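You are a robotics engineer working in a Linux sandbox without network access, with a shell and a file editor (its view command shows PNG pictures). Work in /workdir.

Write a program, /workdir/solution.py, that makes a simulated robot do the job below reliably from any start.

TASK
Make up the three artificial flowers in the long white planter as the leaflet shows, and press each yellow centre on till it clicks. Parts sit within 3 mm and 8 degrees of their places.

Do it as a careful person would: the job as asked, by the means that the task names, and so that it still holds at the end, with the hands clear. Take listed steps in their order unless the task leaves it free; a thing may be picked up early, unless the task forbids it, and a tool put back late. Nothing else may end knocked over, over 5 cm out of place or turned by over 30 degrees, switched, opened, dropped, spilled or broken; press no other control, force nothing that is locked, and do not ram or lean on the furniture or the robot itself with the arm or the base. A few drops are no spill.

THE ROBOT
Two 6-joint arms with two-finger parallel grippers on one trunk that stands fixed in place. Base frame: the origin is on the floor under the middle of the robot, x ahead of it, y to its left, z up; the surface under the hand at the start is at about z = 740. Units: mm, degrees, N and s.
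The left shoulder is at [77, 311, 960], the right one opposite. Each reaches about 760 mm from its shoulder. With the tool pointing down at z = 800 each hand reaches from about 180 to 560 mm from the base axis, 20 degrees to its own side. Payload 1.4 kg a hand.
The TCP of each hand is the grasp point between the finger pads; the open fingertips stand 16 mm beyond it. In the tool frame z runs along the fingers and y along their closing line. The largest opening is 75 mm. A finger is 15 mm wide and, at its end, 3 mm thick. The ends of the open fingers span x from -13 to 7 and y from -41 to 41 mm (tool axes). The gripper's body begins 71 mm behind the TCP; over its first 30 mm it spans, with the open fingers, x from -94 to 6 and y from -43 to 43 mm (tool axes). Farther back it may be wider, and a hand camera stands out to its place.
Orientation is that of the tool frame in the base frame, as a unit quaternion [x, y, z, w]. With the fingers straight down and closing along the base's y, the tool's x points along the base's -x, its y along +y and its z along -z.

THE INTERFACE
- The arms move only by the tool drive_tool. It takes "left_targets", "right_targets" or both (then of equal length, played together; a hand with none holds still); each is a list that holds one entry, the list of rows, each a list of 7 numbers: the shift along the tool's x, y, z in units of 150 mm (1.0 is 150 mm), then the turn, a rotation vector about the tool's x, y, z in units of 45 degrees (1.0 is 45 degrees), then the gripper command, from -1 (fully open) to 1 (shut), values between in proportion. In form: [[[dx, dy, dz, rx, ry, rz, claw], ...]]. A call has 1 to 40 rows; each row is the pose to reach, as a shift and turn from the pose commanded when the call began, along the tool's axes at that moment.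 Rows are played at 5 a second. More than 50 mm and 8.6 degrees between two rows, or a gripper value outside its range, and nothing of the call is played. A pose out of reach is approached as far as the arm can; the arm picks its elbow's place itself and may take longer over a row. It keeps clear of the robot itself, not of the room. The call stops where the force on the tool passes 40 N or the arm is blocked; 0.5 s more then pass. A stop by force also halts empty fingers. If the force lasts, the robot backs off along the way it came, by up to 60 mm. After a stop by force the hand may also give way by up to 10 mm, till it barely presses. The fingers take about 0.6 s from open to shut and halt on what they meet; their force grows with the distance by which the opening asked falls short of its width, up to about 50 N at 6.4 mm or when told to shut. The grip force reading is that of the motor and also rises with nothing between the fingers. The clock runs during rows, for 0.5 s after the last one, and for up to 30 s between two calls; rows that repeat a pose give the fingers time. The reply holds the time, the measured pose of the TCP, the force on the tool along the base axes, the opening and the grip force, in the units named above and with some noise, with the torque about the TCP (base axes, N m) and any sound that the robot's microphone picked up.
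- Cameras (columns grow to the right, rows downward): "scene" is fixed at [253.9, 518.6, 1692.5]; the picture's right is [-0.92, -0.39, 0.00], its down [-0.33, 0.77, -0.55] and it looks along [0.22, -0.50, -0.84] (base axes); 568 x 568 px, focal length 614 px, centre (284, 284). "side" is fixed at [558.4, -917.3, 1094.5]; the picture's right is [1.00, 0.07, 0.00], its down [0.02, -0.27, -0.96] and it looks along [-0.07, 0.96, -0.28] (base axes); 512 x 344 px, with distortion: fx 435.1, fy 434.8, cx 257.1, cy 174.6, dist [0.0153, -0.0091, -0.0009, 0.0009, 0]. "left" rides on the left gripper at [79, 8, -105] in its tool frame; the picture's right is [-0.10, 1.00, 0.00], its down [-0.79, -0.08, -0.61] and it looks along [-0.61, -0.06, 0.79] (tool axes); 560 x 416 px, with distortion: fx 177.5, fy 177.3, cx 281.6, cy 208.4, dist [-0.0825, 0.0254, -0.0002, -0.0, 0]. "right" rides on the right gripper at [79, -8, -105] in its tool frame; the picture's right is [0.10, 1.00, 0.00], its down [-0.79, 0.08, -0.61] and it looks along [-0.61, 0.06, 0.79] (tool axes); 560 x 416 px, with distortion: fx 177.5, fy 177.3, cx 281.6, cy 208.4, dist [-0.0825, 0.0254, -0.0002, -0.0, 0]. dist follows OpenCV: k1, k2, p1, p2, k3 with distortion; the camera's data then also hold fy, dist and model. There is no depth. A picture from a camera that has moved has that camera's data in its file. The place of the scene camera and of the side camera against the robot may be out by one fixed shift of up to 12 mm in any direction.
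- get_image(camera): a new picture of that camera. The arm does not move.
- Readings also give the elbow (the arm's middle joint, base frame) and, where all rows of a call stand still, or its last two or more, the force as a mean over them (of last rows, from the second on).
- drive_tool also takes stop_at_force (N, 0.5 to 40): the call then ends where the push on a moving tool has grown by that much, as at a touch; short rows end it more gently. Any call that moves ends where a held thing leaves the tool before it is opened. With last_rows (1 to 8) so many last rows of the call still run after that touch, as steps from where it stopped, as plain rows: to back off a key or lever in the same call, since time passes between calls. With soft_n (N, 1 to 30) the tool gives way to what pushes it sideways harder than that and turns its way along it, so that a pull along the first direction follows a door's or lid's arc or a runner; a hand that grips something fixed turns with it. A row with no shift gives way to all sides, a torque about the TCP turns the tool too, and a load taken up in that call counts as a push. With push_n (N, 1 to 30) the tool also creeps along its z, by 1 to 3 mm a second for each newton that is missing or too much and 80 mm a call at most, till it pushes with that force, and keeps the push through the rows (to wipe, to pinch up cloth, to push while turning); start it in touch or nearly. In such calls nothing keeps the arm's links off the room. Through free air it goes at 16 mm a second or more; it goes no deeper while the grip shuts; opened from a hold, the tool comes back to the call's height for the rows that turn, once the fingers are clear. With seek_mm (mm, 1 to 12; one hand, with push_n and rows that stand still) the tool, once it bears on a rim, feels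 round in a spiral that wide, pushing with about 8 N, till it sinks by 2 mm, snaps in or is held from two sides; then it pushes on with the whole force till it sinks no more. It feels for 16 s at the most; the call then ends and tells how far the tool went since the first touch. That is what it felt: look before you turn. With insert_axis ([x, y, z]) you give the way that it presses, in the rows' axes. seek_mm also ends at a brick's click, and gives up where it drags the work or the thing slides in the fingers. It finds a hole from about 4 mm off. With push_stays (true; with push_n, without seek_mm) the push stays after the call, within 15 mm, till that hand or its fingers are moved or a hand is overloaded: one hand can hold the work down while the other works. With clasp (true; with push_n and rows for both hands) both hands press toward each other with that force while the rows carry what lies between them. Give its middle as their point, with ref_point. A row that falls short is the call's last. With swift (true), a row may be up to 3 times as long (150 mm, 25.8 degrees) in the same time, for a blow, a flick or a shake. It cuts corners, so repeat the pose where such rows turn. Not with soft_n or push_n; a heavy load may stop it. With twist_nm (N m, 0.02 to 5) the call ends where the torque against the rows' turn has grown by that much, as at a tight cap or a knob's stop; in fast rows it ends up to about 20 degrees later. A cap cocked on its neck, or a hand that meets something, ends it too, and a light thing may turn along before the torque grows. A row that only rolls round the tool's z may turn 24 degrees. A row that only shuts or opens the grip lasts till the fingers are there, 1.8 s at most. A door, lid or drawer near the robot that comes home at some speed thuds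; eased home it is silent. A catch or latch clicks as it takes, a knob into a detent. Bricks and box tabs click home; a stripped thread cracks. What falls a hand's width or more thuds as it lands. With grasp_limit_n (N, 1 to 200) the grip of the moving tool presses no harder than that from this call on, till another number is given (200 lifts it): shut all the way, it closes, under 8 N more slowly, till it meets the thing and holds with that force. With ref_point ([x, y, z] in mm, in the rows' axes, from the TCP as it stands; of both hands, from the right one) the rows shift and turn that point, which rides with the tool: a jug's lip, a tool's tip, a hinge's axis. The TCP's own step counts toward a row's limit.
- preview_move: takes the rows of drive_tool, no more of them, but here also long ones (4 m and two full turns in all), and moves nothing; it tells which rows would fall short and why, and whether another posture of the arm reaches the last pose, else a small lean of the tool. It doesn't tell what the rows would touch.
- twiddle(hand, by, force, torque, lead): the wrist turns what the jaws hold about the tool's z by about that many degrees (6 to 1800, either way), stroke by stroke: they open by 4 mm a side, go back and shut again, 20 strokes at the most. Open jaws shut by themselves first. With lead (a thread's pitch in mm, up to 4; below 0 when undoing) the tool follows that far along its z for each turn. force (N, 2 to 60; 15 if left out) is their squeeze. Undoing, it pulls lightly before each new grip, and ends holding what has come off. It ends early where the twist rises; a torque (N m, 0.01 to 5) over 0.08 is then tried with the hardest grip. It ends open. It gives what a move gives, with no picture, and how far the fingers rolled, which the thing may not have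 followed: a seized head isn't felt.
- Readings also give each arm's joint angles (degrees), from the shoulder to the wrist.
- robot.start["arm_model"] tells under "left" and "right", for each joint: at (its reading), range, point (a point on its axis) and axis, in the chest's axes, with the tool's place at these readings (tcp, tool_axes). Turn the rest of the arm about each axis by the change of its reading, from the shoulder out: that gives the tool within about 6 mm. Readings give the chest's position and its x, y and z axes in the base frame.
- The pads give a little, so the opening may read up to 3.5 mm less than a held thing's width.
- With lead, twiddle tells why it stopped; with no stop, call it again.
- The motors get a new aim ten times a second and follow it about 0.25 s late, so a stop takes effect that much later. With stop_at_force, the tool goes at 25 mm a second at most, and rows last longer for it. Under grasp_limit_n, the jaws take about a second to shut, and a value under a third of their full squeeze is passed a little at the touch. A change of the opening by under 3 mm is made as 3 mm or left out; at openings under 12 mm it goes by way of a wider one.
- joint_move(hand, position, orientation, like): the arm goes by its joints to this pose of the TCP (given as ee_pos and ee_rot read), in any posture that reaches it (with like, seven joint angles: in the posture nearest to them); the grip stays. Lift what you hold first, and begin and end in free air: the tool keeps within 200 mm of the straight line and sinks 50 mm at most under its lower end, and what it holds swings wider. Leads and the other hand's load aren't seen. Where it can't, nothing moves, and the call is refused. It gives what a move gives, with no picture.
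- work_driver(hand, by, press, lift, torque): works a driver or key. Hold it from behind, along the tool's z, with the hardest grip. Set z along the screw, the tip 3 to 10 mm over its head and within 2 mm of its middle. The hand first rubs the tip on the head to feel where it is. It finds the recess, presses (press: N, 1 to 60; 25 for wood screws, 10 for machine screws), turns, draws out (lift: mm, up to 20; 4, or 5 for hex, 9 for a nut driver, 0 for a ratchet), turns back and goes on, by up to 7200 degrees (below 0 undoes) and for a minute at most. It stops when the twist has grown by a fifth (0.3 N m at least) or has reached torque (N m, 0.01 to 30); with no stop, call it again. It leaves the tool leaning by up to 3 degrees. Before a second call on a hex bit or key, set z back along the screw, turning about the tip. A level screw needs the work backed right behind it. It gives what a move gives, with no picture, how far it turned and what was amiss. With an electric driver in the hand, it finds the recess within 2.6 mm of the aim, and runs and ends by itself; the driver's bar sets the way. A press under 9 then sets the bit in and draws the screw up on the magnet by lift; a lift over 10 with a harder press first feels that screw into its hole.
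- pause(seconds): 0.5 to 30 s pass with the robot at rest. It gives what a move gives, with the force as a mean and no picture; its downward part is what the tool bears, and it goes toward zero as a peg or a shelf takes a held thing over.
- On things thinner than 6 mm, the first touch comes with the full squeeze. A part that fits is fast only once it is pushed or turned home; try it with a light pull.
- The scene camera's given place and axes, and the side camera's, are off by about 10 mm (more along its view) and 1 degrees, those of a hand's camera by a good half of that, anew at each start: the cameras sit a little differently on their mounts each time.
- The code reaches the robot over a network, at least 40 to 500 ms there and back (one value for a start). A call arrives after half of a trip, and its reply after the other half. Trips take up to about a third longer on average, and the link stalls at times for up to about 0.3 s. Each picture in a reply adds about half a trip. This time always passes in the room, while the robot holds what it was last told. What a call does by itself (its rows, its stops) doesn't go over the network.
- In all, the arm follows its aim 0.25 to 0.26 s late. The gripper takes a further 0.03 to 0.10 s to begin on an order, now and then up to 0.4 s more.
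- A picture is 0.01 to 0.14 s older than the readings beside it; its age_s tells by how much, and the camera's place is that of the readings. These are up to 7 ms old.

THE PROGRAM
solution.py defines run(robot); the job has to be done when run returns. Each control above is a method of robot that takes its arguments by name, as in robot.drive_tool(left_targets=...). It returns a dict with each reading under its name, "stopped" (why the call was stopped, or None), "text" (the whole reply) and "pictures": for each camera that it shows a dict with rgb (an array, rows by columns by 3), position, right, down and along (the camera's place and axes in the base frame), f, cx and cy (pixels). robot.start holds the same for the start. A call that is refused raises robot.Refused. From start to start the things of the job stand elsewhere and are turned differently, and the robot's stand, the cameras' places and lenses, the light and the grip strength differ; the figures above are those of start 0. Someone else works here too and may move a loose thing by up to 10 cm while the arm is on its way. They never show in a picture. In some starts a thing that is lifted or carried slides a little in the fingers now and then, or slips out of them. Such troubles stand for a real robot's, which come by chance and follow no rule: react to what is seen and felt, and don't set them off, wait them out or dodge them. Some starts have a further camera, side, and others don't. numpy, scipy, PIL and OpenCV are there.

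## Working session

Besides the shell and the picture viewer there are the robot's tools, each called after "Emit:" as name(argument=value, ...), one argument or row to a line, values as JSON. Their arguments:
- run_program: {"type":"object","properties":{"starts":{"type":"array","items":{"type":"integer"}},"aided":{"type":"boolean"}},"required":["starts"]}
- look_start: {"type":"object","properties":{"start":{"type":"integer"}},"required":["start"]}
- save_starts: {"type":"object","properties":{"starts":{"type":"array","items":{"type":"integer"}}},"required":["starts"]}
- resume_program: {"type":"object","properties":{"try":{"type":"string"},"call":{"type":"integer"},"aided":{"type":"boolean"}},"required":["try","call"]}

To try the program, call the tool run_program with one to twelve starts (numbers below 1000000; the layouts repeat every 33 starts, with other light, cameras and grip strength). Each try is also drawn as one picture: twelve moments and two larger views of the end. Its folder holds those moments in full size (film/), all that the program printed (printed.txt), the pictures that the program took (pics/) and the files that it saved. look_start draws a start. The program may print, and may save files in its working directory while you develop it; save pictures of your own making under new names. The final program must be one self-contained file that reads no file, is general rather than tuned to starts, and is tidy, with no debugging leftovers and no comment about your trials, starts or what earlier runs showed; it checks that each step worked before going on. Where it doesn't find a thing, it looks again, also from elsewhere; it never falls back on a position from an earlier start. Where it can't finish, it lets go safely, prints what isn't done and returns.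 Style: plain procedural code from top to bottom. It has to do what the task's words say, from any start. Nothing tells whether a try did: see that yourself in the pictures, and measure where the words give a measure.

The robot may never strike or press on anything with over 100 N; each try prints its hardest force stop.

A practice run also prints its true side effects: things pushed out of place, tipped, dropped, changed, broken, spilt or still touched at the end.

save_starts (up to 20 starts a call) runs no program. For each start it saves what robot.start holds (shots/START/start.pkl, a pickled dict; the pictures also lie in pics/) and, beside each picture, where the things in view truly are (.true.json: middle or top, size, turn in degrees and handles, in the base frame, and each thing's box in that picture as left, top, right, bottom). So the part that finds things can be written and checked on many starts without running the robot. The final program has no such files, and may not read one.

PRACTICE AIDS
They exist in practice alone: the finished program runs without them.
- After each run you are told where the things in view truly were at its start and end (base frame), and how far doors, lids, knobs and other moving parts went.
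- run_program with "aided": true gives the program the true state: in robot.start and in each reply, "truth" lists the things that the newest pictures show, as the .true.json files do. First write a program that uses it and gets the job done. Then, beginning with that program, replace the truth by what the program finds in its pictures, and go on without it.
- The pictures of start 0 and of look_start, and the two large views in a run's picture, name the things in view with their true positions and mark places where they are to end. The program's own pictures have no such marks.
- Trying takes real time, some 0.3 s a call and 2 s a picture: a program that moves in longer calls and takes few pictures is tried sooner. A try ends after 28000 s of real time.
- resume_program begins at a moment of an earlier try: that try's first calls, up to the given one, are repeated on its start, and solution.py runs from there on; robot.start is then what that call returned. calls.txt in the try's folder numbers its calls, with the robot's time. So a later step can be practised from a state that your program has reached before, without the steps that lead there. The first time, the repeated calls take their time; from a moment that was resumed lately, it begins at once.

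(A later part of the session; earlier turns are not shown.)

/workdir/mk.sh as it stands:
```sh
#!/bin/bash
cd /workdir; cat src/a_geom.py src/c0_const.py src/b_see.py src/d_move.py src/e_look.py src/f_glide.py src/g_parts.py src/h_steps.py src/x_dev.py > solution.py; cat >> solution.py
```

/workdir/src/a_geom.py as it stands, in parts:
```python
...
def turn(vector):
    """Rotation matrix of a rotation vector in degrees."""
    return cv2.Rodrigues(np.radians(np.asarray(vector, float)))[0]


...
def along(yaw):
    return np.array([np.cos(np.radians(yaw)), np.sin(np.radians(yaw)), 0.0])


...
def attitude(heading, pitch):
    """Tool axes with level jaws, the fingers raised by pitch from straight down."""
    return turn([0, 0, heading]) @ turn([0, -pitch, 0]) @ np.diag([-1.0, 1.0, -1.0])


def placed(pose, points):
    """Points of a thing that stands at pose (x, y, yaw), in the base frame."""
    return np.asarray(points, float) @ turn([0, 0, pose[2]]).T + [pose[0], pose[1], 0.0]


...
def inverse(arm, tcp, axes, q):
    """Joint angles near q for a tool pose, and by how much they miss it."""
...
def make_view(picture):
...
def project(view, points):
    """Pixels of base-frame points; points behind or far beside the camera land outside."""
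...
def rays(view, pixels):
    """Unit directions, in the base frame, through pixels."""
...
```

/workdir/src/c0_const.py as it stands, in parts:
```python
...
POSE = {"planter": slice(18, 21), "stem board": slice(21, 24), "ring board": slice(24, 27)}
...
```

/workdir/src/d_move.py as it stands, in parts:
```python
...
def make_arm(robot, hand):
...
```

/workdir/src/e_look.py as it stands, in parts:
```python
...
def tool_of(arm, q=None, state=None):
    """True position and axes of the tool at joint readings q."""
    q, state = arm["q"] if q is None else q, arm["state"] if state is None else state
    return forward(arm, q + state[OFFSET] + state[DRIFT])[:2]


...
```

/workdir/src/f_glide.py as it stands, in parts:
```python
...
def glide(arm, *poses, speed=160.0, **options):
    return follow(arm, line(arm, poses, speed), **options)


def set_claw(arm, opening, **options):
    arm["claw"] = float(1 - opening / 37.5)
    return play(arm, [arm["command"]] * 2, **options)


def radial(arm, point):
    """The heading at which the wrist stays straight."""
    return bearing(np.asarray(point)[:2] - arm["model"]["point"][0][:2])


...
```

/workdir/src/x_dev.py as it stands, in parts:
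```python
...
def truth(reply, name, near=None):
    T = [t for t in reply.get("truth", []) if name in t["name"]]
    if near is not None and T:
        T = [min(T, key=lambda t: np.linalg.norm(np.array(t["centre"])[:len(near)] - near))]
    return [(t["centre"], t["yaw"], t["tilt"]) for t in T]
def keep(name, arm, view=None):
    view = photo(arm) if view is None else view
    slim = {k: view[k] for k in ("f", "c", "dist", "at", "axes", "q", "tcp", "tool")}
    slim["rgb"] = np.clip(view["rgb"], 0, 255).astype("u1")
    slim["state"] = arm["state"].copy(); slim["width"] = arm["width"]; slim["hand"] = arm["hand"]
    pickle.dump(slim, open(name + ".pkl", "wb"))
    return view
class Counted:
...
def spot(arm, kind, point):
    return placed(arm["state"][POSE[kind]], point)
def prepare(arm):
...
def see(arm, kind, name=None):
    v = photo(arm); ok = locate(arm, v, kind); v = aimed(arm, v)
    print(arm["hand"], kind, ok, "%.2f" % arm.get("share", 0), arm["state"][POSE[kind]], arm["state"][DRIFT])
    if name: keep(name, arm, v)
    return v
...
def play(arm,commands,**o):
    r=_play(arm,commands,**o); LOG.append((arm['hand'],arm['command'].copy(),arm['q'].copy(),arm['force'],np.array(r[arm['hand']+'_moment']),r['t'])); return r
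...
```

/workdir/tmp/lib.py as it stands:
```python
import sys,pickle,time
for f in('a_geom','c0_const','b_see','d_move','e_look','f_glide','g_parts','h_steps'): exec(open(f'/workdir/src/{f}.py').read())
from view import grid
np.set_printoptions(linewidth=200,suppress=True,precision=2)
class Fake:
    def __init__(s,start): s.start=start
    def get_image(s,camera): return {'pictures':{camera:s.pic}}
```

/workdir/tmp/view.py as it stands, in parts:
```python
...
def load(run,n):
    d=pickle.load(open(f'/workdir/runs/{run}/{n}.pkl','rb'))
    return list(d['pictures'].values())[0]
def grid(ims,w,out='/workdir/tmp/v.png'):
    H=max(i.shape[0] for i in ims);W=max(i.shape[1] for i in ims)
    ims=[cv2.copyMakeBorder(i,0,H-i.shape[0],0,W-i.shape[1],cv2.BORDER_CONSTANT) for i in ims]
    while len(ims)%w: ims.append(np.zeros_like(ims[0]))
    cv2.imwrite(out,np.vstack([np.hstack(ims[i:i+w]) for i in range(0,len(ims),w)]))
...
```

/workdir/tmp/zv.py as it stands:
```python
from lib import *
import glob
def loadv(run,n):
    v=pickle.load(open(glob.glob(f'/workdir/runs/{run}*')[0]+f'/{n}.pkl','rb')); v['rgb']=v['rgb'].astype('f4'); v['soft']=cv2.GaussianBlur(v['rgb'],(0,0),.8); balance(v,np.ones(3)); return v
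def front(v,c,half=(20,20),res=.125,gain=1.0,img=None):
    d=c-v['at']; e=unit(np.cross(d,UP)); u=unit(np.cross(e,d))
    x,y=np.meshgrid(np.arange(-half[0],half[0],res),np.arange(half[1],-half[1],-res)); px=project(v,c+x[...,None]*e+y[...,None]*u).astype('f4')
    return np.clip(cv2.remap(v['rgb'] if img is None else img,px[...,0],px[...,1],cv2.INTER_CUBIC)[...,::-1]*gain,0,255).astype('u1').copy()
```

View /workdir/tmp/v.png

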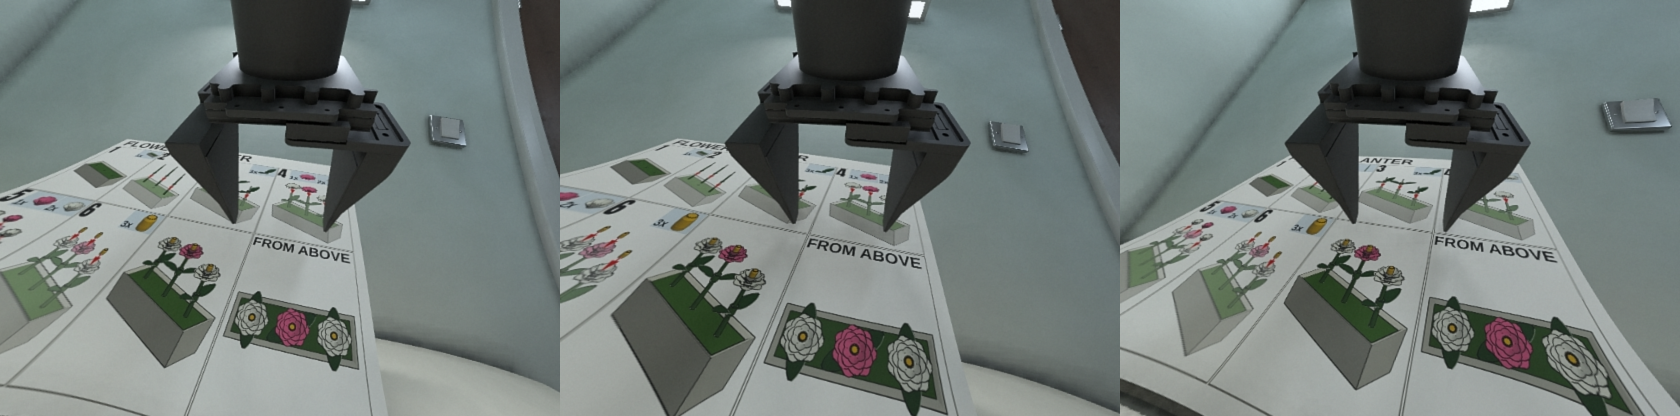

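```bash
cd /workdir/tmp; cat > t14.py <<'E'
from zv import *
import view
ims=[]
for n,c in(('a1',[(228,303),(378,330),(388,411),(207,362)]),('a2',[(310,297),(537,335),(575,440),(303,352)])):
    p=view.load('004_start0',n); v=make_view(p)
    H,W=p['rgb'].shape[:2]; px=np.array([[W-1-x,H-1-y] for x,y in c],float)
    src=np.float32([[-107,37],[107,37],[107,-37],[-107,-37]])
    loc=lambda px:(lambda d:d[:,:2]/d[:,2:])(rays(v,px)@v['axes'])
    Hm=cv2.getPerspectiveTransform(src,loc(px).astype('f4'))
    x,y=np.meshgrid(np.arange(-120,120,.14),np.arange(55,-55,-.14)); u=cv2.perspectiveTransform(np.stack([x,y],-1).astype('f4'),Hm)
    P=v['at']+100*np.concatenate([u,np.ones_like(u[...,:1])],-1)@v['axes'].T; q=project(v,P).astype('f4')
    im=cv2.remap(v['rgb'],q[...,0],q[...,1],cv2.INTER_LANCZOS4); im=(np.clip(im/150,0,1)**.6*255).astype('u1')[...,::-1].copy(); ims.append(im)
grid(ims,1)
E
python t14.py
```

```text
(no output)
```

View /workdir/tmp/v.png

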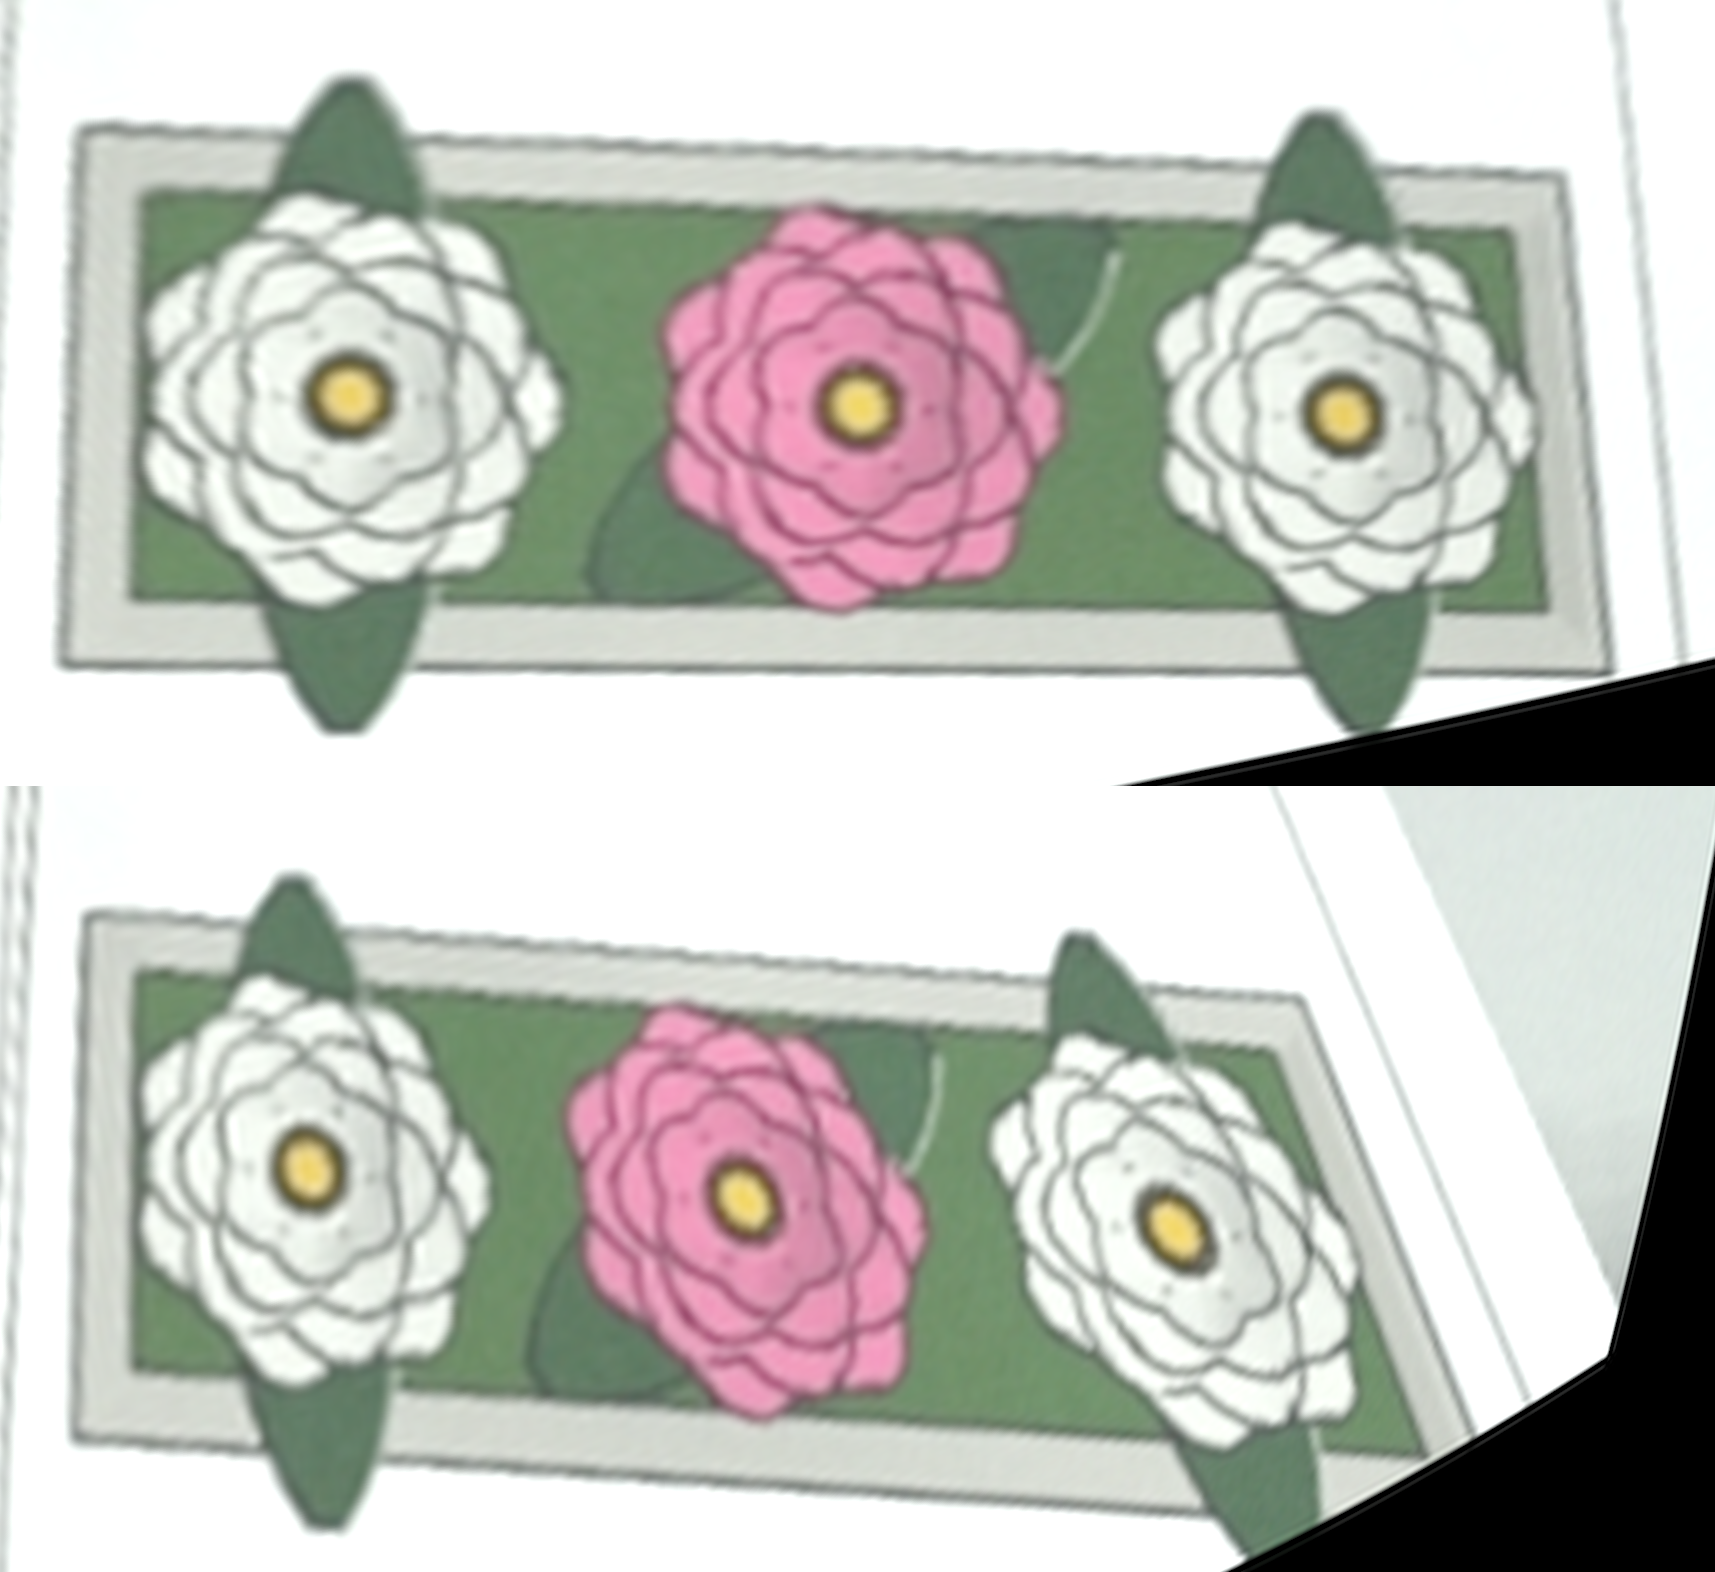

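```bash
cd /workdir; cat >> src/x_dev.py <<'E'
CORNER=np.array([6.,0,16])
def cpose(point,h,pitch):
    A=attitude(h,pitch); return np.asarray(point,float)-A@CORNER,A
def corner(arm):
    p,A=tool_of(arm); return p+A@CORNER
def pick(arm,board,local,dh,pitch,opening,name,tag,limit=None):
    rb=arm['robot']; h=arm['state'][POSE[board]][2]+dh; p=spot(arm,board,local); arm['claw']=1-opening/37.5
    glide(arm,cpose(p-70*along(h)+[0,0,110],h,pitch),cpose(p-70*along(h)+[0,0,70],h,pitch)); see(arm,board)
    h=arm['state'][POSE[board]][2]+dh; p=spot(arm,board,local)
    glide(arm,cpose(p+[0,0,45],h,pitch),cpose(p+[0,0,24],h,pitch),speed=90); see(arm,board,tag+'_0'); p=spot(arm,board,local)
    glide(arm,cpose(p,h,pitch),speed=40); print('at',(corner(arm)-p)@turn([0,0,h])); keep(tag+'_1',arm); t0=truth(rb.last,name,p); print('  before',t0,'believed',p)
    set_claw(arm,0,**({'grasp_limit_n':limit} if limit else {})); play(arm,[arm['command']]*3); keep(tag+'_2',arm); print('  shut',arm['width'],rb.last.get(arm['hand']+'_grip_force'),truth(rb.last,name,p))
    c=corner(arm); glide(arm,cpose(c+[0,0,50],h,pitch),speed=60,free=False); keep(tag+'_3',arm); print('  lifted',arm['width'],truth(rb.last,name,corner(arm)),corner(arm)-c)
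    return c,h
def putback(arm,c,h,pitch,opening):
    glide(arm,cpose(c+[0,0,1],h,pitch),speed=50,free=False); set_claw(arm,opening); glide(arm,cpose(c+[0,0,60],h,pitch))
E
./mk.sh <<'E'
def run(robot):
    import sys; sys.stdout=open('out.txt','w',buffering=1); np.set_printoptions(precision=1)
    rb=Counted(robot); L,R=make_arm(rb,'left'),make_arm(rb,'right')
    prepare(R); prepare(L)
    for k,(z,pitch) in enumerate(((751,45),(755,45),(753,55))):
        c,h=pick(R,'ring board',[42.5,70*(1-k),z],0,pitch,75,'large',f'L{k}',10); putback(R,c,h,pitch,75)
    for k,(z,pitch) in enumerate(((751,45),(755,45),(753,55))):
        c,h=pick(R,'ring board',[-42.5,70*(1-k),z],0,pitch,60,'small',f'S{k}',10); putback(R,c,h,pitch,60)
    for k,(z,pitch,dh) in enumerate(((765,40,-25),(767,45,25),(765,45,0))):
        c,h=pick(L,'stem board',[-10,70*(k-1),z],dh,pitch,40,'collar',f'C{k}',15); putback(L,c,h,pitch,40)
    c,h=pick(L,'stem board',[-78,0,768],0,45,30,'centre',f'Y',30); putback(L,c,h,45,30)
E
```

```text
(no output)
```

Emit:
run_program(
  starts=[0,14],
  aided=true,
)

```text
start 0: the program ran to its end; ended at 233 s after 150 calls; force stops 0; side effects: none; picture: runs/018_start0/film.png
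truly, at the start (base frame, mm): flower planter middle [531.0, -54.0, 770.0], turned -84.0 degrees; flower stem middle [647.0, 336.0, 819.0], turned 60.0 degrees; leaf collar middle [587.0, 371.0, 772.0], turned -30.0 degrees; large petal ring middle [570.0, -323.0, 756.0], turned 93.0 degrees; small petal ring middle [489.0, -398.0, 757.0], turned 93.0 degrees; flower stem middle [612.0, 275.0, 819.0], turned 60.0 degrees; leaf collar middle [551.0, 310.0, 772.0], turned -30.0 degrees; large petal ring middle [574.0, -393.0, 756.0], turned 93.0 degrees; small petal ring middle [482.0, -258.0, 757.0], turned 93.0 degrees; flower stem middle [576.0, 215.0, 819.0], turned 60.0 degrees; leaf collar middle [516.0, 250.0, 772.0], turned -30.0 degrees; large petal ring middle [567.0, -253.0, 756.0], turned 93.0 degrees; small petal ring middle [485.0, -328.0, 757.0], turned 93.0 degrees; flower centre middle [528.0, 405.0, 770.0], turned 60.0 degrees; flower centre middle [493.0, 345.0, 770.0], turned 60.0 degrees; flower centre middle [457.0, 285.0, 770.0], turned 60.0 degrees
truly, at the end (base frame, mm): flower planter middle [531.0, -54.0, 770.0], turned -84.0 degrees; flower stem middle [646.0, 334.0, 819.0], turned 60.0 degrees; leaf collar middle [585.0, 369.0, 772.0], turned -30.0 degrees; large petal ring middle [568.0, -327.0, 756.0], turned 99.0 degrees; small petal ring middle [486.0, -402.0, 757.0], turned 92.0 degrees; flower stem middle [611.0, 274.0, 819.0], turned 60.0 degrees; leaf collar middle [550.0, 309.0, 772.0], turned -23.0 degrees; large petal ring middle [571.0, -398.0, 756.0], turned 89.0 degrees; small petal ring middle [480.0, -261.0, 757.0], turned 92.0 degrees; flower stem middle [576.0, 213.0, 819.0], turned 60.0 degrees; leaf collar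 middle [515.0, 248.0, 772.0], turned -50.0 degrees; large petal ring middle [566.0, -257.0, 756.0], turned 95.0 degrees; small petal ring middle [483.0, -331.0, 757.0], turned 92.0 degrees; flower centre middle [527.0, 404.0, 770.0], turned 60.0 degrees; flower centre middle [492.0, 343.0, 770.0], turned 60.0 degrees; flower centre middle [457.0, 283.0, 770.0], turned 60.0 degrees

start 14: the program ran to its end; ended at 228 s after 150 calls; force stops 0; side effects: none; picture: runs/018_start14/film.png
truly, at the start (base frame, mm): flower planter middle [544.0, -54.0, 770.0], turned -91.0 degrees; flower stem middle [661.0, 371.0, 819.0], turned 80.0 degrees; leaf collar middle [592.0, 383.0, 772.0], turned -10.0 degrees; large petal ring middle [557.0, -324.0, 756.0], turned 111.0 degrees; small petal ring middle [503.0, -421.0, 757.0], turned 111.0 degrees; flower stem middle [649.0, 302.0, 819.0], turned 80.0 degrees; leaf collar middle [580.0, 314.0, 772.0], turned -10.0 degrees; large petal ring middle [582.0, -389.0, 756.0], turned 111.0 degrees; small petal ring middle [453.0, -290.0, 757.0], turned 111.0 degrees; flower stem middle [636.0, 233.0, 819.0], turned 80.0 degrees; leaf collar middle [567.0, 245.0, 772.0], turned -10.0 degrees; large petal ring middle [532.0, -259.0, 756.0], turned 111.0 degrees; small petal ring middle [478.0, -355.0, 757.0], turned 111.0 degrees; flower centre middle [525.0, 395.0, 770.0], turned 80.0 degrees; flower centre middle [513.0, 326.0, 770.0], turned 80.0 degrees; flower centre middle [501.0, 258.0, 770.0], turned 80.0 degrees
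truly, at the end (base frame, mm): flower planter middle [544.0, -54.0, 770.0], turned -91.0 degrees; flower stem middle [660.0, 371.0, 819.0], turned 80.0 degrees; leaf collar middle [592.0, 383.0, 772.0], turned -10.0 degrees; large petal ring middle [560.0, -331.0, 756.0], turned 108.0 degrees; small petal ring middle [503.0, -427.0, 757.0], turned 110.0 degrees; flower stem middle [648.0, 302.0, 819.0], turned 80.0 degrees; leaf collar middle [578.0, 314.0, 772.0], turned -10.0 degrees; large petal ring middle [583.0, -397.0, 756.0], turned 111.0 degrees; small petal ring middle [456.0, -294.0, 757.0], turned 108.0 degrees; flower stem middle [635.0, 233.0, 819.0], turned 80.0 degrees; leaf collar middle [567.0, 246.0, 772.0], turned -10.0 degrees; large petal ring middle [536.0, -264.0, 756.0], turned 111.0 degrees; small petal ring middle [479.0, -360.0, 757.0], turned 112.0 degrees; flower centre middle [524.0, 395.0, 770.0], turned 80.0 degrees; flower centre middle [512.0, 326.0, 770.0], turned 80.0 degrees; flower centre middle [500.0, 258.0, 770.0], turned 80.0 degrees
```

```bash
cd /workdir; for s in 0 14; do cut -c1-150 runs/018_start$s/out.txt | sed 's/\.0\([],]\)/\1/g' | tail -n +5 | sed 's/^right ring board//; s/^left stem board//'; done
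```

```text
 True 0.61 [ 527.7 -339.7    0.8] [-0.1  0.2  0.2  0.3  0.  -0. ]
 True 0.45 [ 529.1 -338.9    1.1] [-0.   0.2  0.2  0.1  0.1 -0. ]
at [ 0.2 -0.   2.1]
  before [([567, -253, 756], 93, 0)] believed [ 570.3 -268.1  751. ]
  shut 54.6 None [([568, -254, 756], 96, 1)]
  lifted 54.6 [([569, -254, 808], 96, 1)] [ 1.2  0.2 52.2]
 True 0.66 [ 528.7 -341.5    0.9] [ 0.1  0.2  0.2  0.1 -0.1  0.1]
 False 0.66 [ 528.7 -341.5    0.9] [ 0.1  0.2  0.2  0.1 -0.1  0.1]
at [-0.8 -0.1 -1.3]
  before [([570, -325, 756], 97, 0)] believed [ 571.2 -340.9  755. ]
  shut 54.3 None [([570, -328, 756], 97, 0)]
  lifted 54.3 [([571, -328, 809], 97, 0)] [ 1.2  0.5 52.5]
 True 0.64 [ 527.8 -344.     0.7] [ 0.1  0.2  0.2 -0.  -0.1  0.1]
 True 0.50 [ 526.4 -343.5    0.3] [ 0.   0.2  0.1  0.  -0.   0. ]
at [-0.8 -0.2  0.2]
  before [([573, -397, 756], 89, 0)] believed [ 569.3 -413.3  753. ]
  shut 54.8 None [([573, -398, 756], 89, 0)]
  lifted 54.8 [([575, -399, 810], 89, 1)] [ 2.4 -0.3 53.8]
 True 0.64 [ 527.3 -345.3    0.1] [ 0.1  0.1  0.1  0.1  0.1 -0.2]
 True 0.62 [ 526.6 -345.8    0. ] [ 0.  -0.   0.1  0.1  0.1 -0.1]
at [-2.1  1.2 -1.4]
  before [([483, -261, 757], 92, 0)] believed [ 484.  -275.8  751. ]
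  shut 41.1 None [([483, -261, 758], 92, 0)]
  lifted 41.1 [([486, -261, 814], 92, 1)] [ 3.6  0.8 57.1]
 True 0.64 [ 527.2 -346.9    0.4] [ 0.   0.   0.1  0.  -0.1  0.1]
 True 0.49 [ 526.3 -344.4    0.6] [-0.1  0.   0.1  0.2 -0.   0.1]
at [-1.7  0.1 -2.5]
  before [([484, -331, 757], 92, 0)] believed [ 483.8 -344.8  755. ]
  shut 40.9 None [([484, -331, 757], 92, 0)]
  lifted 40.9 [([486, -331, 811], 92, 1)] [ 2.  -0.4 53.9]
 True 0.66 [ 526.5 -345.3    0.9] [ 0.   0.   0.1 -0.  -0.1  0.1]
 True 0.51 [ 525.9 -344.1    0.8] [-0.   0.2  0.  -0.  -0.1  0.1]
at [ 0.3 -1.4 -1.1]
  before [([486, -401, 757], 92, 0)] believed [ 484.4 -414.7  753. ]
  shut 41.1 None [([486, -402, 757], 92, 0)]
  lifted 41.1 [([489, -403, 813], 92, 1)] [ 2.8 -1.  55.6]
 True 0.96 [571.6 306.2 -30.7] [ 0.   0.2  0.2  0.2 -0.   0.1]
 True 0.67 [571.9 306.2 -30.5] [-0.   0.1  0.1  0.2  0.   0.1]
at [-1.2 -1.8 -1.3]
  before [([516, 250, 772], -30, 0)] believed [527.8 250.9 765. ]
  shut 12.8 None [([516, 250, 772], -50, 3)]
  lifted 12.8 [([518, 250, 826], -50, 3)] [ 1.8  0.9 53.9]
 True 0.82 [573.1 305.4 -30. ] [ 0.   0.1  0.2  0.3 -0.2  0.2]
 True 0.59 [572.  304.  -30.2] [-0.   0.1  0.1  0.2 -0.   0.1]
at [-2.2 -0.3 -2. ]
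  before [([552, 310, 772], -28, 0)] believed [563.4 309.1 767. ]
  shut 12.2 None [([551, 310, 772], -24, 0)]
  lifted 12.2 [([554, 310, 825], -25, 1)] [ 2.5  0.1 53.5]
 True 0.84 [572.2 303.9 -30.6] [-0.   0.   0.1  0.1 -0.2  0.2]
 True 0.66 [571.1 303.9 -30.4] [ 0.   0.1  0.1  0.1 -0.1  0.1]
at [ 0.3 -1.8 -0.2]
  before [([587, 371, 772], -30, 0)] believed [597.9 369.4 765. ]
  shut 12.9 None [([586, 369, 772], -31, 0)]
  lifted 12.9 [([586, 370, 820], -31, 0)] [-0.1 -0.5 49.1]
 True 0.86 [571.5 303.4 -30.3] [-0.   0.1  0.1 -0.1 -0.3  0.1]
 True 0.72 [570.9 303.1 -30.1] [-0.   0.1  0.  -0.  -0.2  0.1]
at [-1.4 -2.6 -2.1]
  before [([492, 344, 770], 60, 0)] believed [503.4 342.3 768. ]
  shut 11.2 None [([491, 343, 771], 60, 2)]
  lifted 11.2 [([495, 343, 825], 61, 3)] [ 3.   1.1 54.1]
 True 0.56 [ 504.1 -340.3   18.8] [-0.1  0.3  0.2  0.1  0.   0. ]
 True 0.44 [ 504.6 -337.1   19.4] [-0.1  0.1  0.1  0.1  0.1 -0. ]
at [-2.3 -0.7 -0.2]
  before [([532, -259, 756], 111, 0)] believed [ 521.5 -256.9  751. ]
  shut 54.9 None [([533, -261, 756], 112, 0)]
  lifted 54.9 [([533, -261, 808], 112, 1)] [ 0.9 -0.9 52. ]
 True 0.61 [ 505.7 -339.6   19.2] [ 0.1  0.1  0.2  0.1 -0.2  0.1]
 False 0.61 [ 505.7 -339.6   19.2] [ 0.1  0.1  0.2  0.1 -0.2  0.1]
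at [ 0.2 -1.1  0.7]
  before [([557, -325, 756], 107, 0)] believed [ 545.8 -325.6  755. ]
  shut 54.7 None [([560, -330, 757], 108, 0)]
  lifted 54.7 [([559, -332, 809], 108, 1)] [ 0.1 -1.9 52.3]
 True 0.60 [ 507.5 -342.6   19.2] [ 0.1  0.1  0.1 -0.1 -0.2  0. ]
 True 0.48 [ 508.8 -342.2   18.7] [ 0.   0.   0.   0.   0.  -0.1]
at [-0.7 -1.4  0.9]
  before [([583, -395, 756], 107, 0)] believed [ 571.5 -394.9  753. ]
  shut 54.4 None [([585, -398, 757], 112, 1)]
  lifted 54.4 [([586, -398, 806], 112, 1)] [ 1.1 -0.4 50.6]
 True 0.58 [ 505.7 -344.6   18.9] [ 0.1  0.2  0.1  0.1 -0.1  0.1]
 True 0.49 [ 505.6 -345.3   18.7] [ 0.1  0.1  0.1  0.1  0.1 -0.1]
at [-2.1 -0.2 -2.1]
  before [([458, -296, 757], 110, 0)] believed [ 442.9 -292.7  751. ]
  shut 41.0 None [([458, -297, 757], 109, 0)]
  lifted 41.0 [([460, -297, 812], 109, 1)] [ 3.4 -0.7 55.2]
 True 0.57 [ 505.2 -346.1   19.2] [ 0.   0.1  0.1  0.  -0.2  0.2]
 True 0.52 [ 506.4 -344.7   19.2] [-0.1  0.   0.  -0.  -0.   0. ]
at [-2.8  0.2 -1.1]
  before [([481, -362, 757], 111, 0)] believed [ 466.3 -358.7  755. ]
  shut 41.1 None [([481, -361, 757], 112, 0)]
  lifted 41.1 [([482, -361, 810], 112, 1)] [ 2.3 -0.3 53.2]
 True 0.61 [ 505.4 -344.2   19.5] [-0.   0.1  0.  -0.1 -0.1  0. ]
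 True 0.43 [ 504.6 -344.2   19.1] [ 0.   0.1 -0.  -0.1 -0.  -0.1]
at [-1.9  0.2 -0.3]
  before [([504, -427, 757], 110, 0)] believed [ 487.4 -424.2  753. ]
  shut 41.1 None [([504, -426, 757], 110, 0)]
  lifted 41.1 [([503, -426, 810], 110, 0)] [ 0.1 -0.8 52.6]
 True 0.98 [586.6 318.1  -9.8] [ 0.   0.3  0.2  0.2 -0.   0.1]
 True 0.82 [587.1 317.6 -10. ] [-0.1  0.2  0.2  0.1  0.   0. ]
at [-0.5 -0.3  1.1]
  before [([567, 245, 772], -10, 0)] believed [565.1 250.4 765. ]
  shut 12.2 None [([568, 246, 772], -10, 0)]
  lifted 12.2 [([568, 246, 824], -10, 0)] [ 0.5  0.1 51.9]
 True 0.88 [587.  316.   -9.9] [ 0.   0.2  0.2  0.2 -0.2  0.1]
 True 0.60 [587.2 317.4  -9.9] [ 0.1  0.2  0.2  0.1 -0.1  0.1]
at [-0.6 -0.7  0.2]
  before [([580, 314, 772], -10, 0)] believed [577.4 319.1 767. ]
  shut 12.2 None [([580, 314, 772], -10, 0)]
  lifted 12.2 [([580, 314, 823], -10, 0)] [ 0.8  0.1 51.8]
 True 0.86 [587.7 316.6 -10.3] [-0.1  0.1  0.1  0.1  0.1  0. ]
 True 0.67 [588.2 315.7 -10. ] [-0.   0.1  0.1  0.1 -0.1  0.1]
at [-0.8  0.8 -0.6]
  before [([592, 383, 772], -10, 0)] believed [590.5 386.3 765. ]
  shut 12.9 None [([592, 384, 772], -10, 0)]
  lifted 12.9 [([592, 384, 822], -10, 0)] [ 0.4  1.3 50.3]
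 True 0.92 [587.9 315.3 -10. ] [-0.   0.1  0.1 -0.1 -0.1  0. ]
 True 0.60 [586.2 315.1  -9.9] [-0.   0.1  0.   0.1 -0.   0.1]
at [-0.9  0.2 -0.8]
  before [([512, 327, 770], 80, 0)] believed [509.4 328.5 768. ]
  shut 11.2 None [([512, 327, 771], 80, 0)]
  lifted 11.2 [([515, 327, 826], 80, 1)] [ 2.9  0.3 55. ]
```

```bash
cd /workdir/tmp; cat > kz.py <<'E'
import sys,glob,cv2,pickle,numpy as np; from view import grid
# python kz.py cols x0,y0,x1,y1,zoom RUN:name...
x0,y0,x1,y1,z=map(float,sys.argv[2].split(',')); ims=[]
for a in sys.argv[3:]:
    if ':' in a: r,a=a.split(':'); run=glob.glob(f'/workdir/runs/{r}*')[0]
    im=pickle.load(open(f'{run}/{a}.pkl','rb'))['rgb'][::-1,::-1,::-1][int(y0):int(y1),int(x0):int(x1)]
    im=cv2.resize((255*(im/255.)**.75).astype('u1'),None,fx=z,fy=z,interpolation=cv2.INTER_CUBIC); cv2.putText(im,a,(5,15),0,.5,(0,255,255),1); ims.append(im)
grid(ims,int(sys.argv[1]))
E
python kz.py 4 170,140,390,320,2 018_start14:L1_0 L1_1 L1_2 L1_3 S1_0 S1_1 S1_2 S1_3 018_start0:C0_1 C0_2 C0_3 C2_3 Y_0 Y_1 Y_2 Y_3
```

```text
(no output)
```

View /workdir/tmp/v.png

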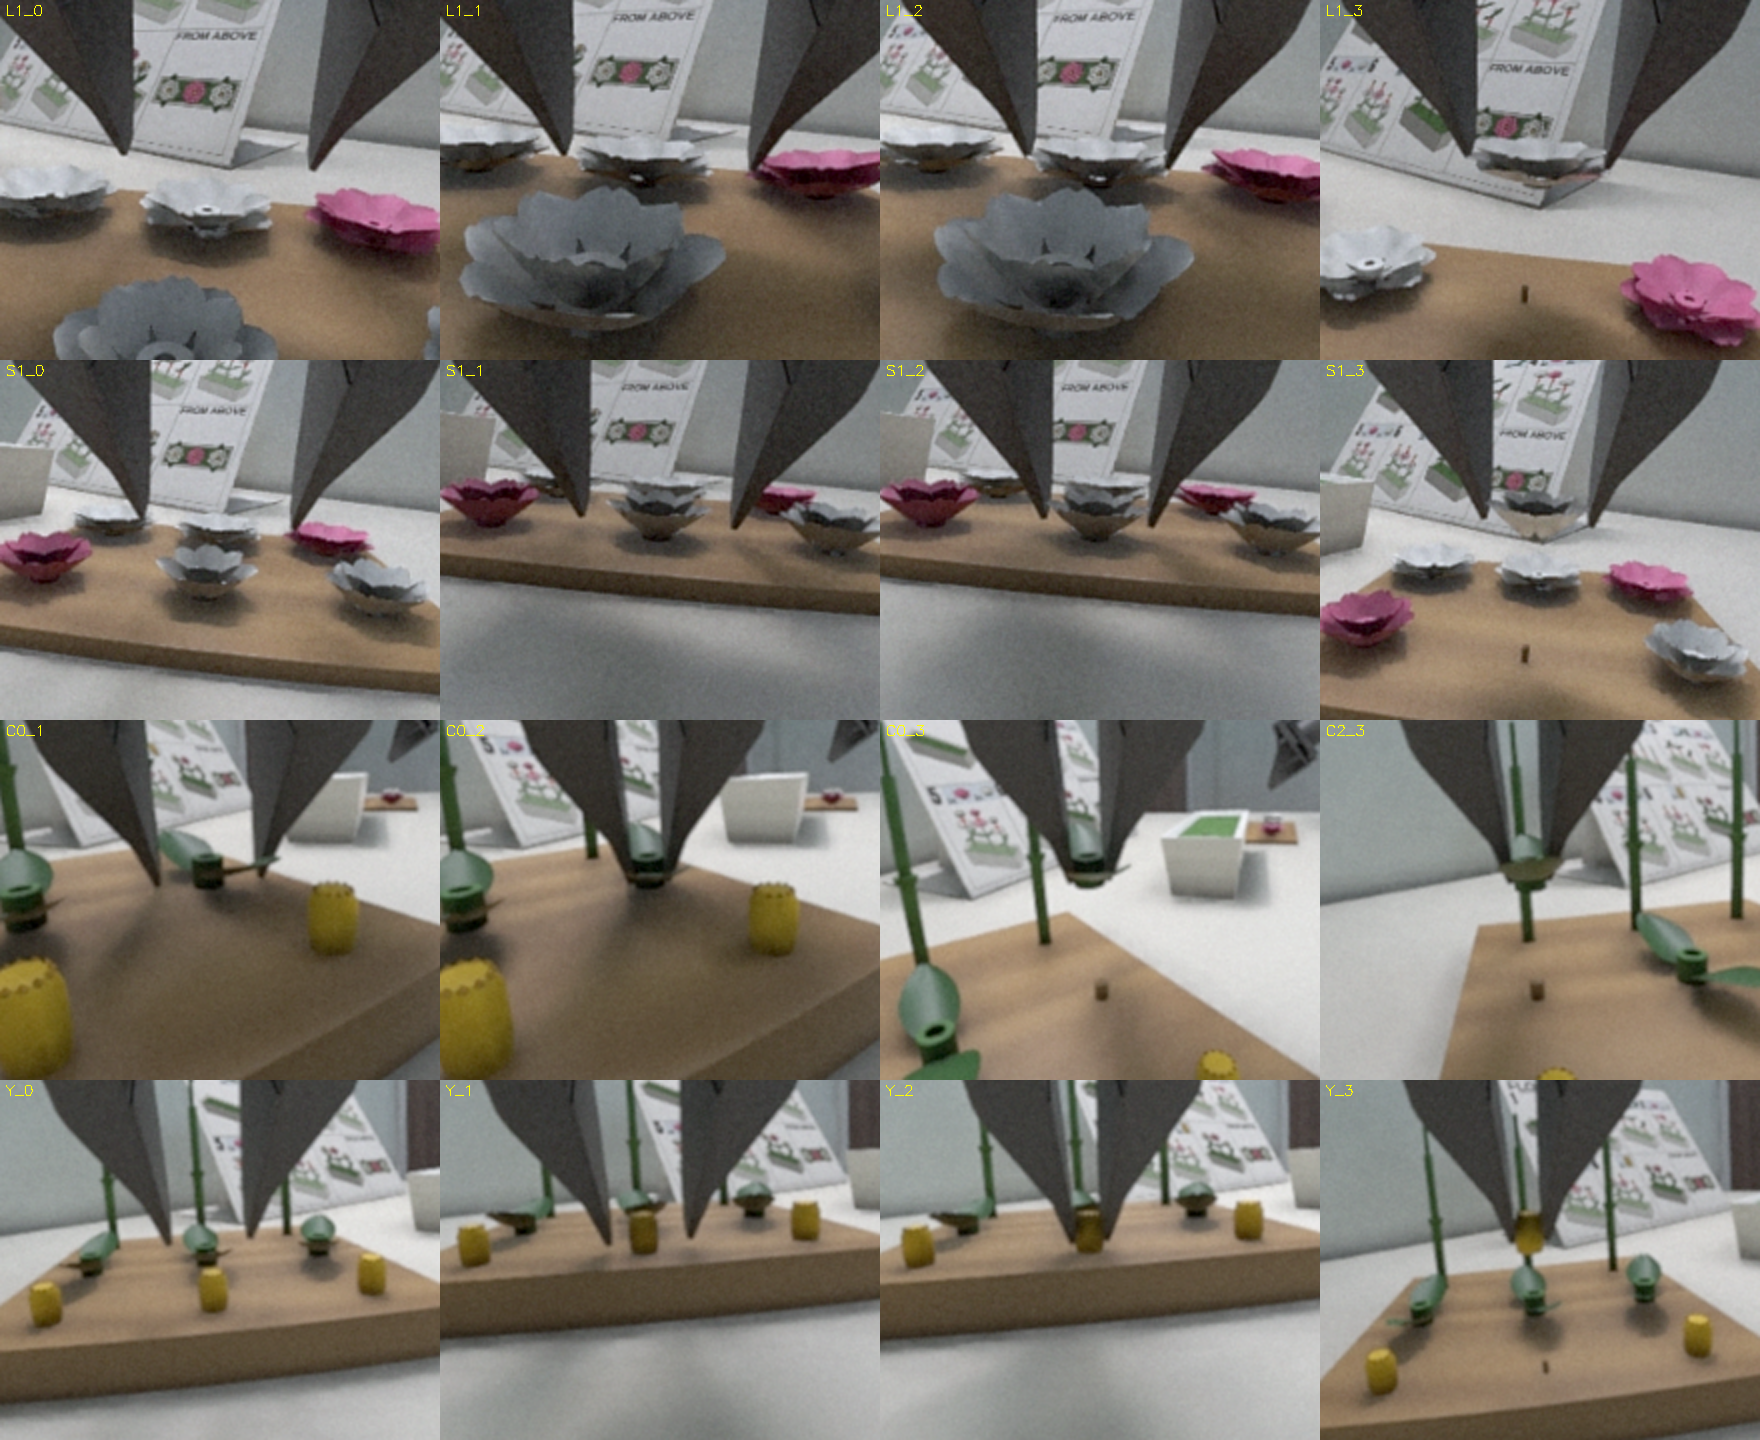

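```bash
cd /workdir/tmp; cat > lay.py <<'E'
from zv import *
import json
def layout(s):
    T={}
    for f in glob.glob(f'/workdir/shots/{s}/pics/*.true.json'):
        for t in json.load(open(f))['things']: T[(t['name'],tuple(t['centre']))]=t
    T=list(T.values()); g=lambda n:[t for t in T if n in t['name']]
    p=g('planter')[0]; c=g('collar'); r=g('large petal')
    cy=c[0]['yaw']; cm=np.mean([t['centre'] for t in c],0)+10*along(cy)
    ry=r[0]['yaw']-90; rm=np.mean([t['centre'] for t in r],0)-42.5*along(ry)
    return {'planter':np.r_[p['centre'][:2],p['yaw']],'stem board':np.r_[cm[:2],cy],'ring board':np.r_[rm[:2],ry]}
LAY=[layout(s) for s in range(33)]
ST=[pickle.load(open(f'/workdir/shots/{s}/start.pkl','rb')) for s in range(33)]
ARMS=[{h:make_arm(Fake({k:v for k,v in st.items()}),h) for h in('left','right')} for st in ST]
del ST
CORNER=np.array([6.,0,16])
def feas(arm,point,h,pitch):
    A=attitude(h,pitch); q,m=inverse(arm,point-A@CORNER,A,[radial(arm,point),40,90,10,90,0.]); return q,m
E
cat > t15.py <<'E'
from lay import *
print(np.array([l['planter'] for l in LAY]).T.round(0).astype(int))
print(ARMS[0]['left']['limits'].T)
for k,leaf in((70,90),(0,35),(-70,90)):
  for pitch in(40,45,50,55):
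    for off in((0,-10,-20) if k else (0,10)):
      R=[feas(a['left'],placed(l['planter'],[k,0,z+(20 if k==0 else 0)]),l['planter'][2]+leaf+off,pitch) for a,l in zip(ARMS,LAY) for z in(836,925)]
      Q=np.array([r[0] for r in R]); print(k,pitch,off,'fail',sum(r[1]>.5 for r in R),'max miss %.0f'%max(r[1] for r in R),'q2',Q[:,2].min().round(),Q[:,2].max().round(),'q3',Q[:,3].min().round(),Q[:,3].max().round(),'q4',Q[:,4].min().round(),Q[:,4].max().round())
E
python t15.py
```

```text
[[ 531  546  533  547  531  537  545  515  554  520  531  554  536  521  544  535  553  542  540  541  546  523  525  522  543  545  536  552  555  543  541  555  552]
 [ -54  -64  -47  -34  -31  -59  -34  -70  -67  -57  -56  -65  -59  -64  -54  -44  -60  -44  -60  -46  -31  -65  -56  -36  -64  -41  -49  -33  -44  -32  -40  -40  -55]
 [ -84  -92 -100  -83  -93  -81  -88  -90  -87  -92  -97  -83  -84  -89  -91  -93  -81  -81  -81  -85  -97  -88  -89  -92  -82  -91  -89  -92  -79  -98 -102 -110  -94]]
[[-148.  -88.    2.  -88.    2. -118.]
 [ 173.  118.  175.   88.  178.  118.]]
70 40 0 fail 59 max miss 67 q2 3.0 47.0 q3 34.0 71.0 q4 105.0 122.0
70 40 -10 fail 53 max miss 53 q2 2.0 51.0 q3 30.0 67.0 q4 98.0 117.0
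70 40 -20 fail 39 max miss 42 q2 4.0 53.0 q3 29.0 64.0 q4 91.0 111.0
70 45 0 fail 48 max miss 50 q2 3.0 60.0 q3 22.0 67.0 q4 107.0 126.0
70 45 -10 fail 32 max miss 35 q2 3.0 64.0 q3 18.0 63.0 q4 99.0 121.0
70 45 -20 fail 21 max miss 26 q2 3.0 65.0 q3 16.0 61.0 q4 91.0 114.0
70 50 0 fail 32 max miss 41 q2 3.0 70.0 q3 11.0 62.0 q4 109.0 130.0
70 50 -10 fail 17 max miss 24 q2 4.0 74.0 q3 7.0 59.0 q4 100.0 124.0
70 50 -20 fail 7 max miss 10 q2 12.0 75.0 q3 5.0 53.0 q4 91.0 117.0
70 55 0 fail 21 max miss 29 q2 2.0 78.0 q3 -0.0 61.0 q4 111.0 135.0
70 55 -10 fail 7 max miss 10 q2 5.0 82.0 q3 -4.0 55.0 q4 101.0 128.0
70 55 -20 fail 0 max miss 0 q2 33.0 83.0 q3 -6.0 35.0 q4 91.0 119.0
0 40 0 fail 3 max miss 14 q2 11.0 72.0 q3 25.0 71.0 q4 62.0 83.0
0 40 10 fail 1 max miss 4 q2 8.0 75.0 q3 22.0 69.0 q4 68.0 91.0
0 45 0 fail 0 max miss 0 q2 17.0 81.0 q3 15.0 65.0 q4 59.0 82.0
0 45 10 fail 0 max miss 0 q2 42.0 84.0 q3 12.0 47.0 q4 66.0 91.0
0 50 0 fail 0 max miss 0 q2 44.0 88.0 q3 5.0 46.0 q4 55.0 82.0
0 50 10 fail 0 max miss 0 q2 57.0 91.0 q3 2.0 34.0 q4 63.0 91.0
0 55 0 fail 0 max miss 0 q2 56.0 95.0 q3 -6.0 34.0 q4 52.0 81.0
0 55 10 fail 0 max miss 0 q2 67.0 98.0 q3 -8.0 23.0 q4 60.0 91.0
-70 40 0 fail 0 max miss 0 q2 48.0 86.0 q3 19.0 52.0 q4 96.0 118.0
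-70 40 -10 fail 0 max miss 0 q2 56.0 89.0 q3 15.0 43.0 q4 88.0 112.0
-70 40 -20 fail 0 max miss 0 q2 54.0 91.0 q3 12.0 40.0 q4 81.0 105.0
-70 45 0 fail 0 max miss 0 q2 60.0 93.0 q3 9.0 42.0 q4 97.0 122.0
-70 45 -10 fail 0 max miss 0 q2 68.0 96.0 q3 5.0 33.0 q4 88.0 115.0
-70 45 -20 fail 0 max miss 0 q2 67.0 98.0 q3 2.0 28.0 q4 80.0 107.0
-70 50 0 fail 0 max miss 0 q2 69.0 99.0 q3 -1.0 32.0 q4 97.0 126.0
-70 50 -10 fail 0 max miss 0 q2 77.0 103.0 q3 -5.0 23.0 q4 88.0 118.0
-70 50 -20 fail 0 max miss 0 q2 77.0 105.0 q3 -8.0 17.0 q4 79.0 109.0
-70 55 0 fail 0 max miss 0 q2 77.0 105.0 q3 -11.0 23.0 q4 98.0 129.0
-70 55 -10 fail 0 max miss 0 q2 85.0 109.0 q3 -14.0 13.0 q4 88.0 121.0
-70 55 -20 fail 0 max miss 0 q2 85.0 111.0 q3 -18.0 7.0 q4 78.0 111.0
```

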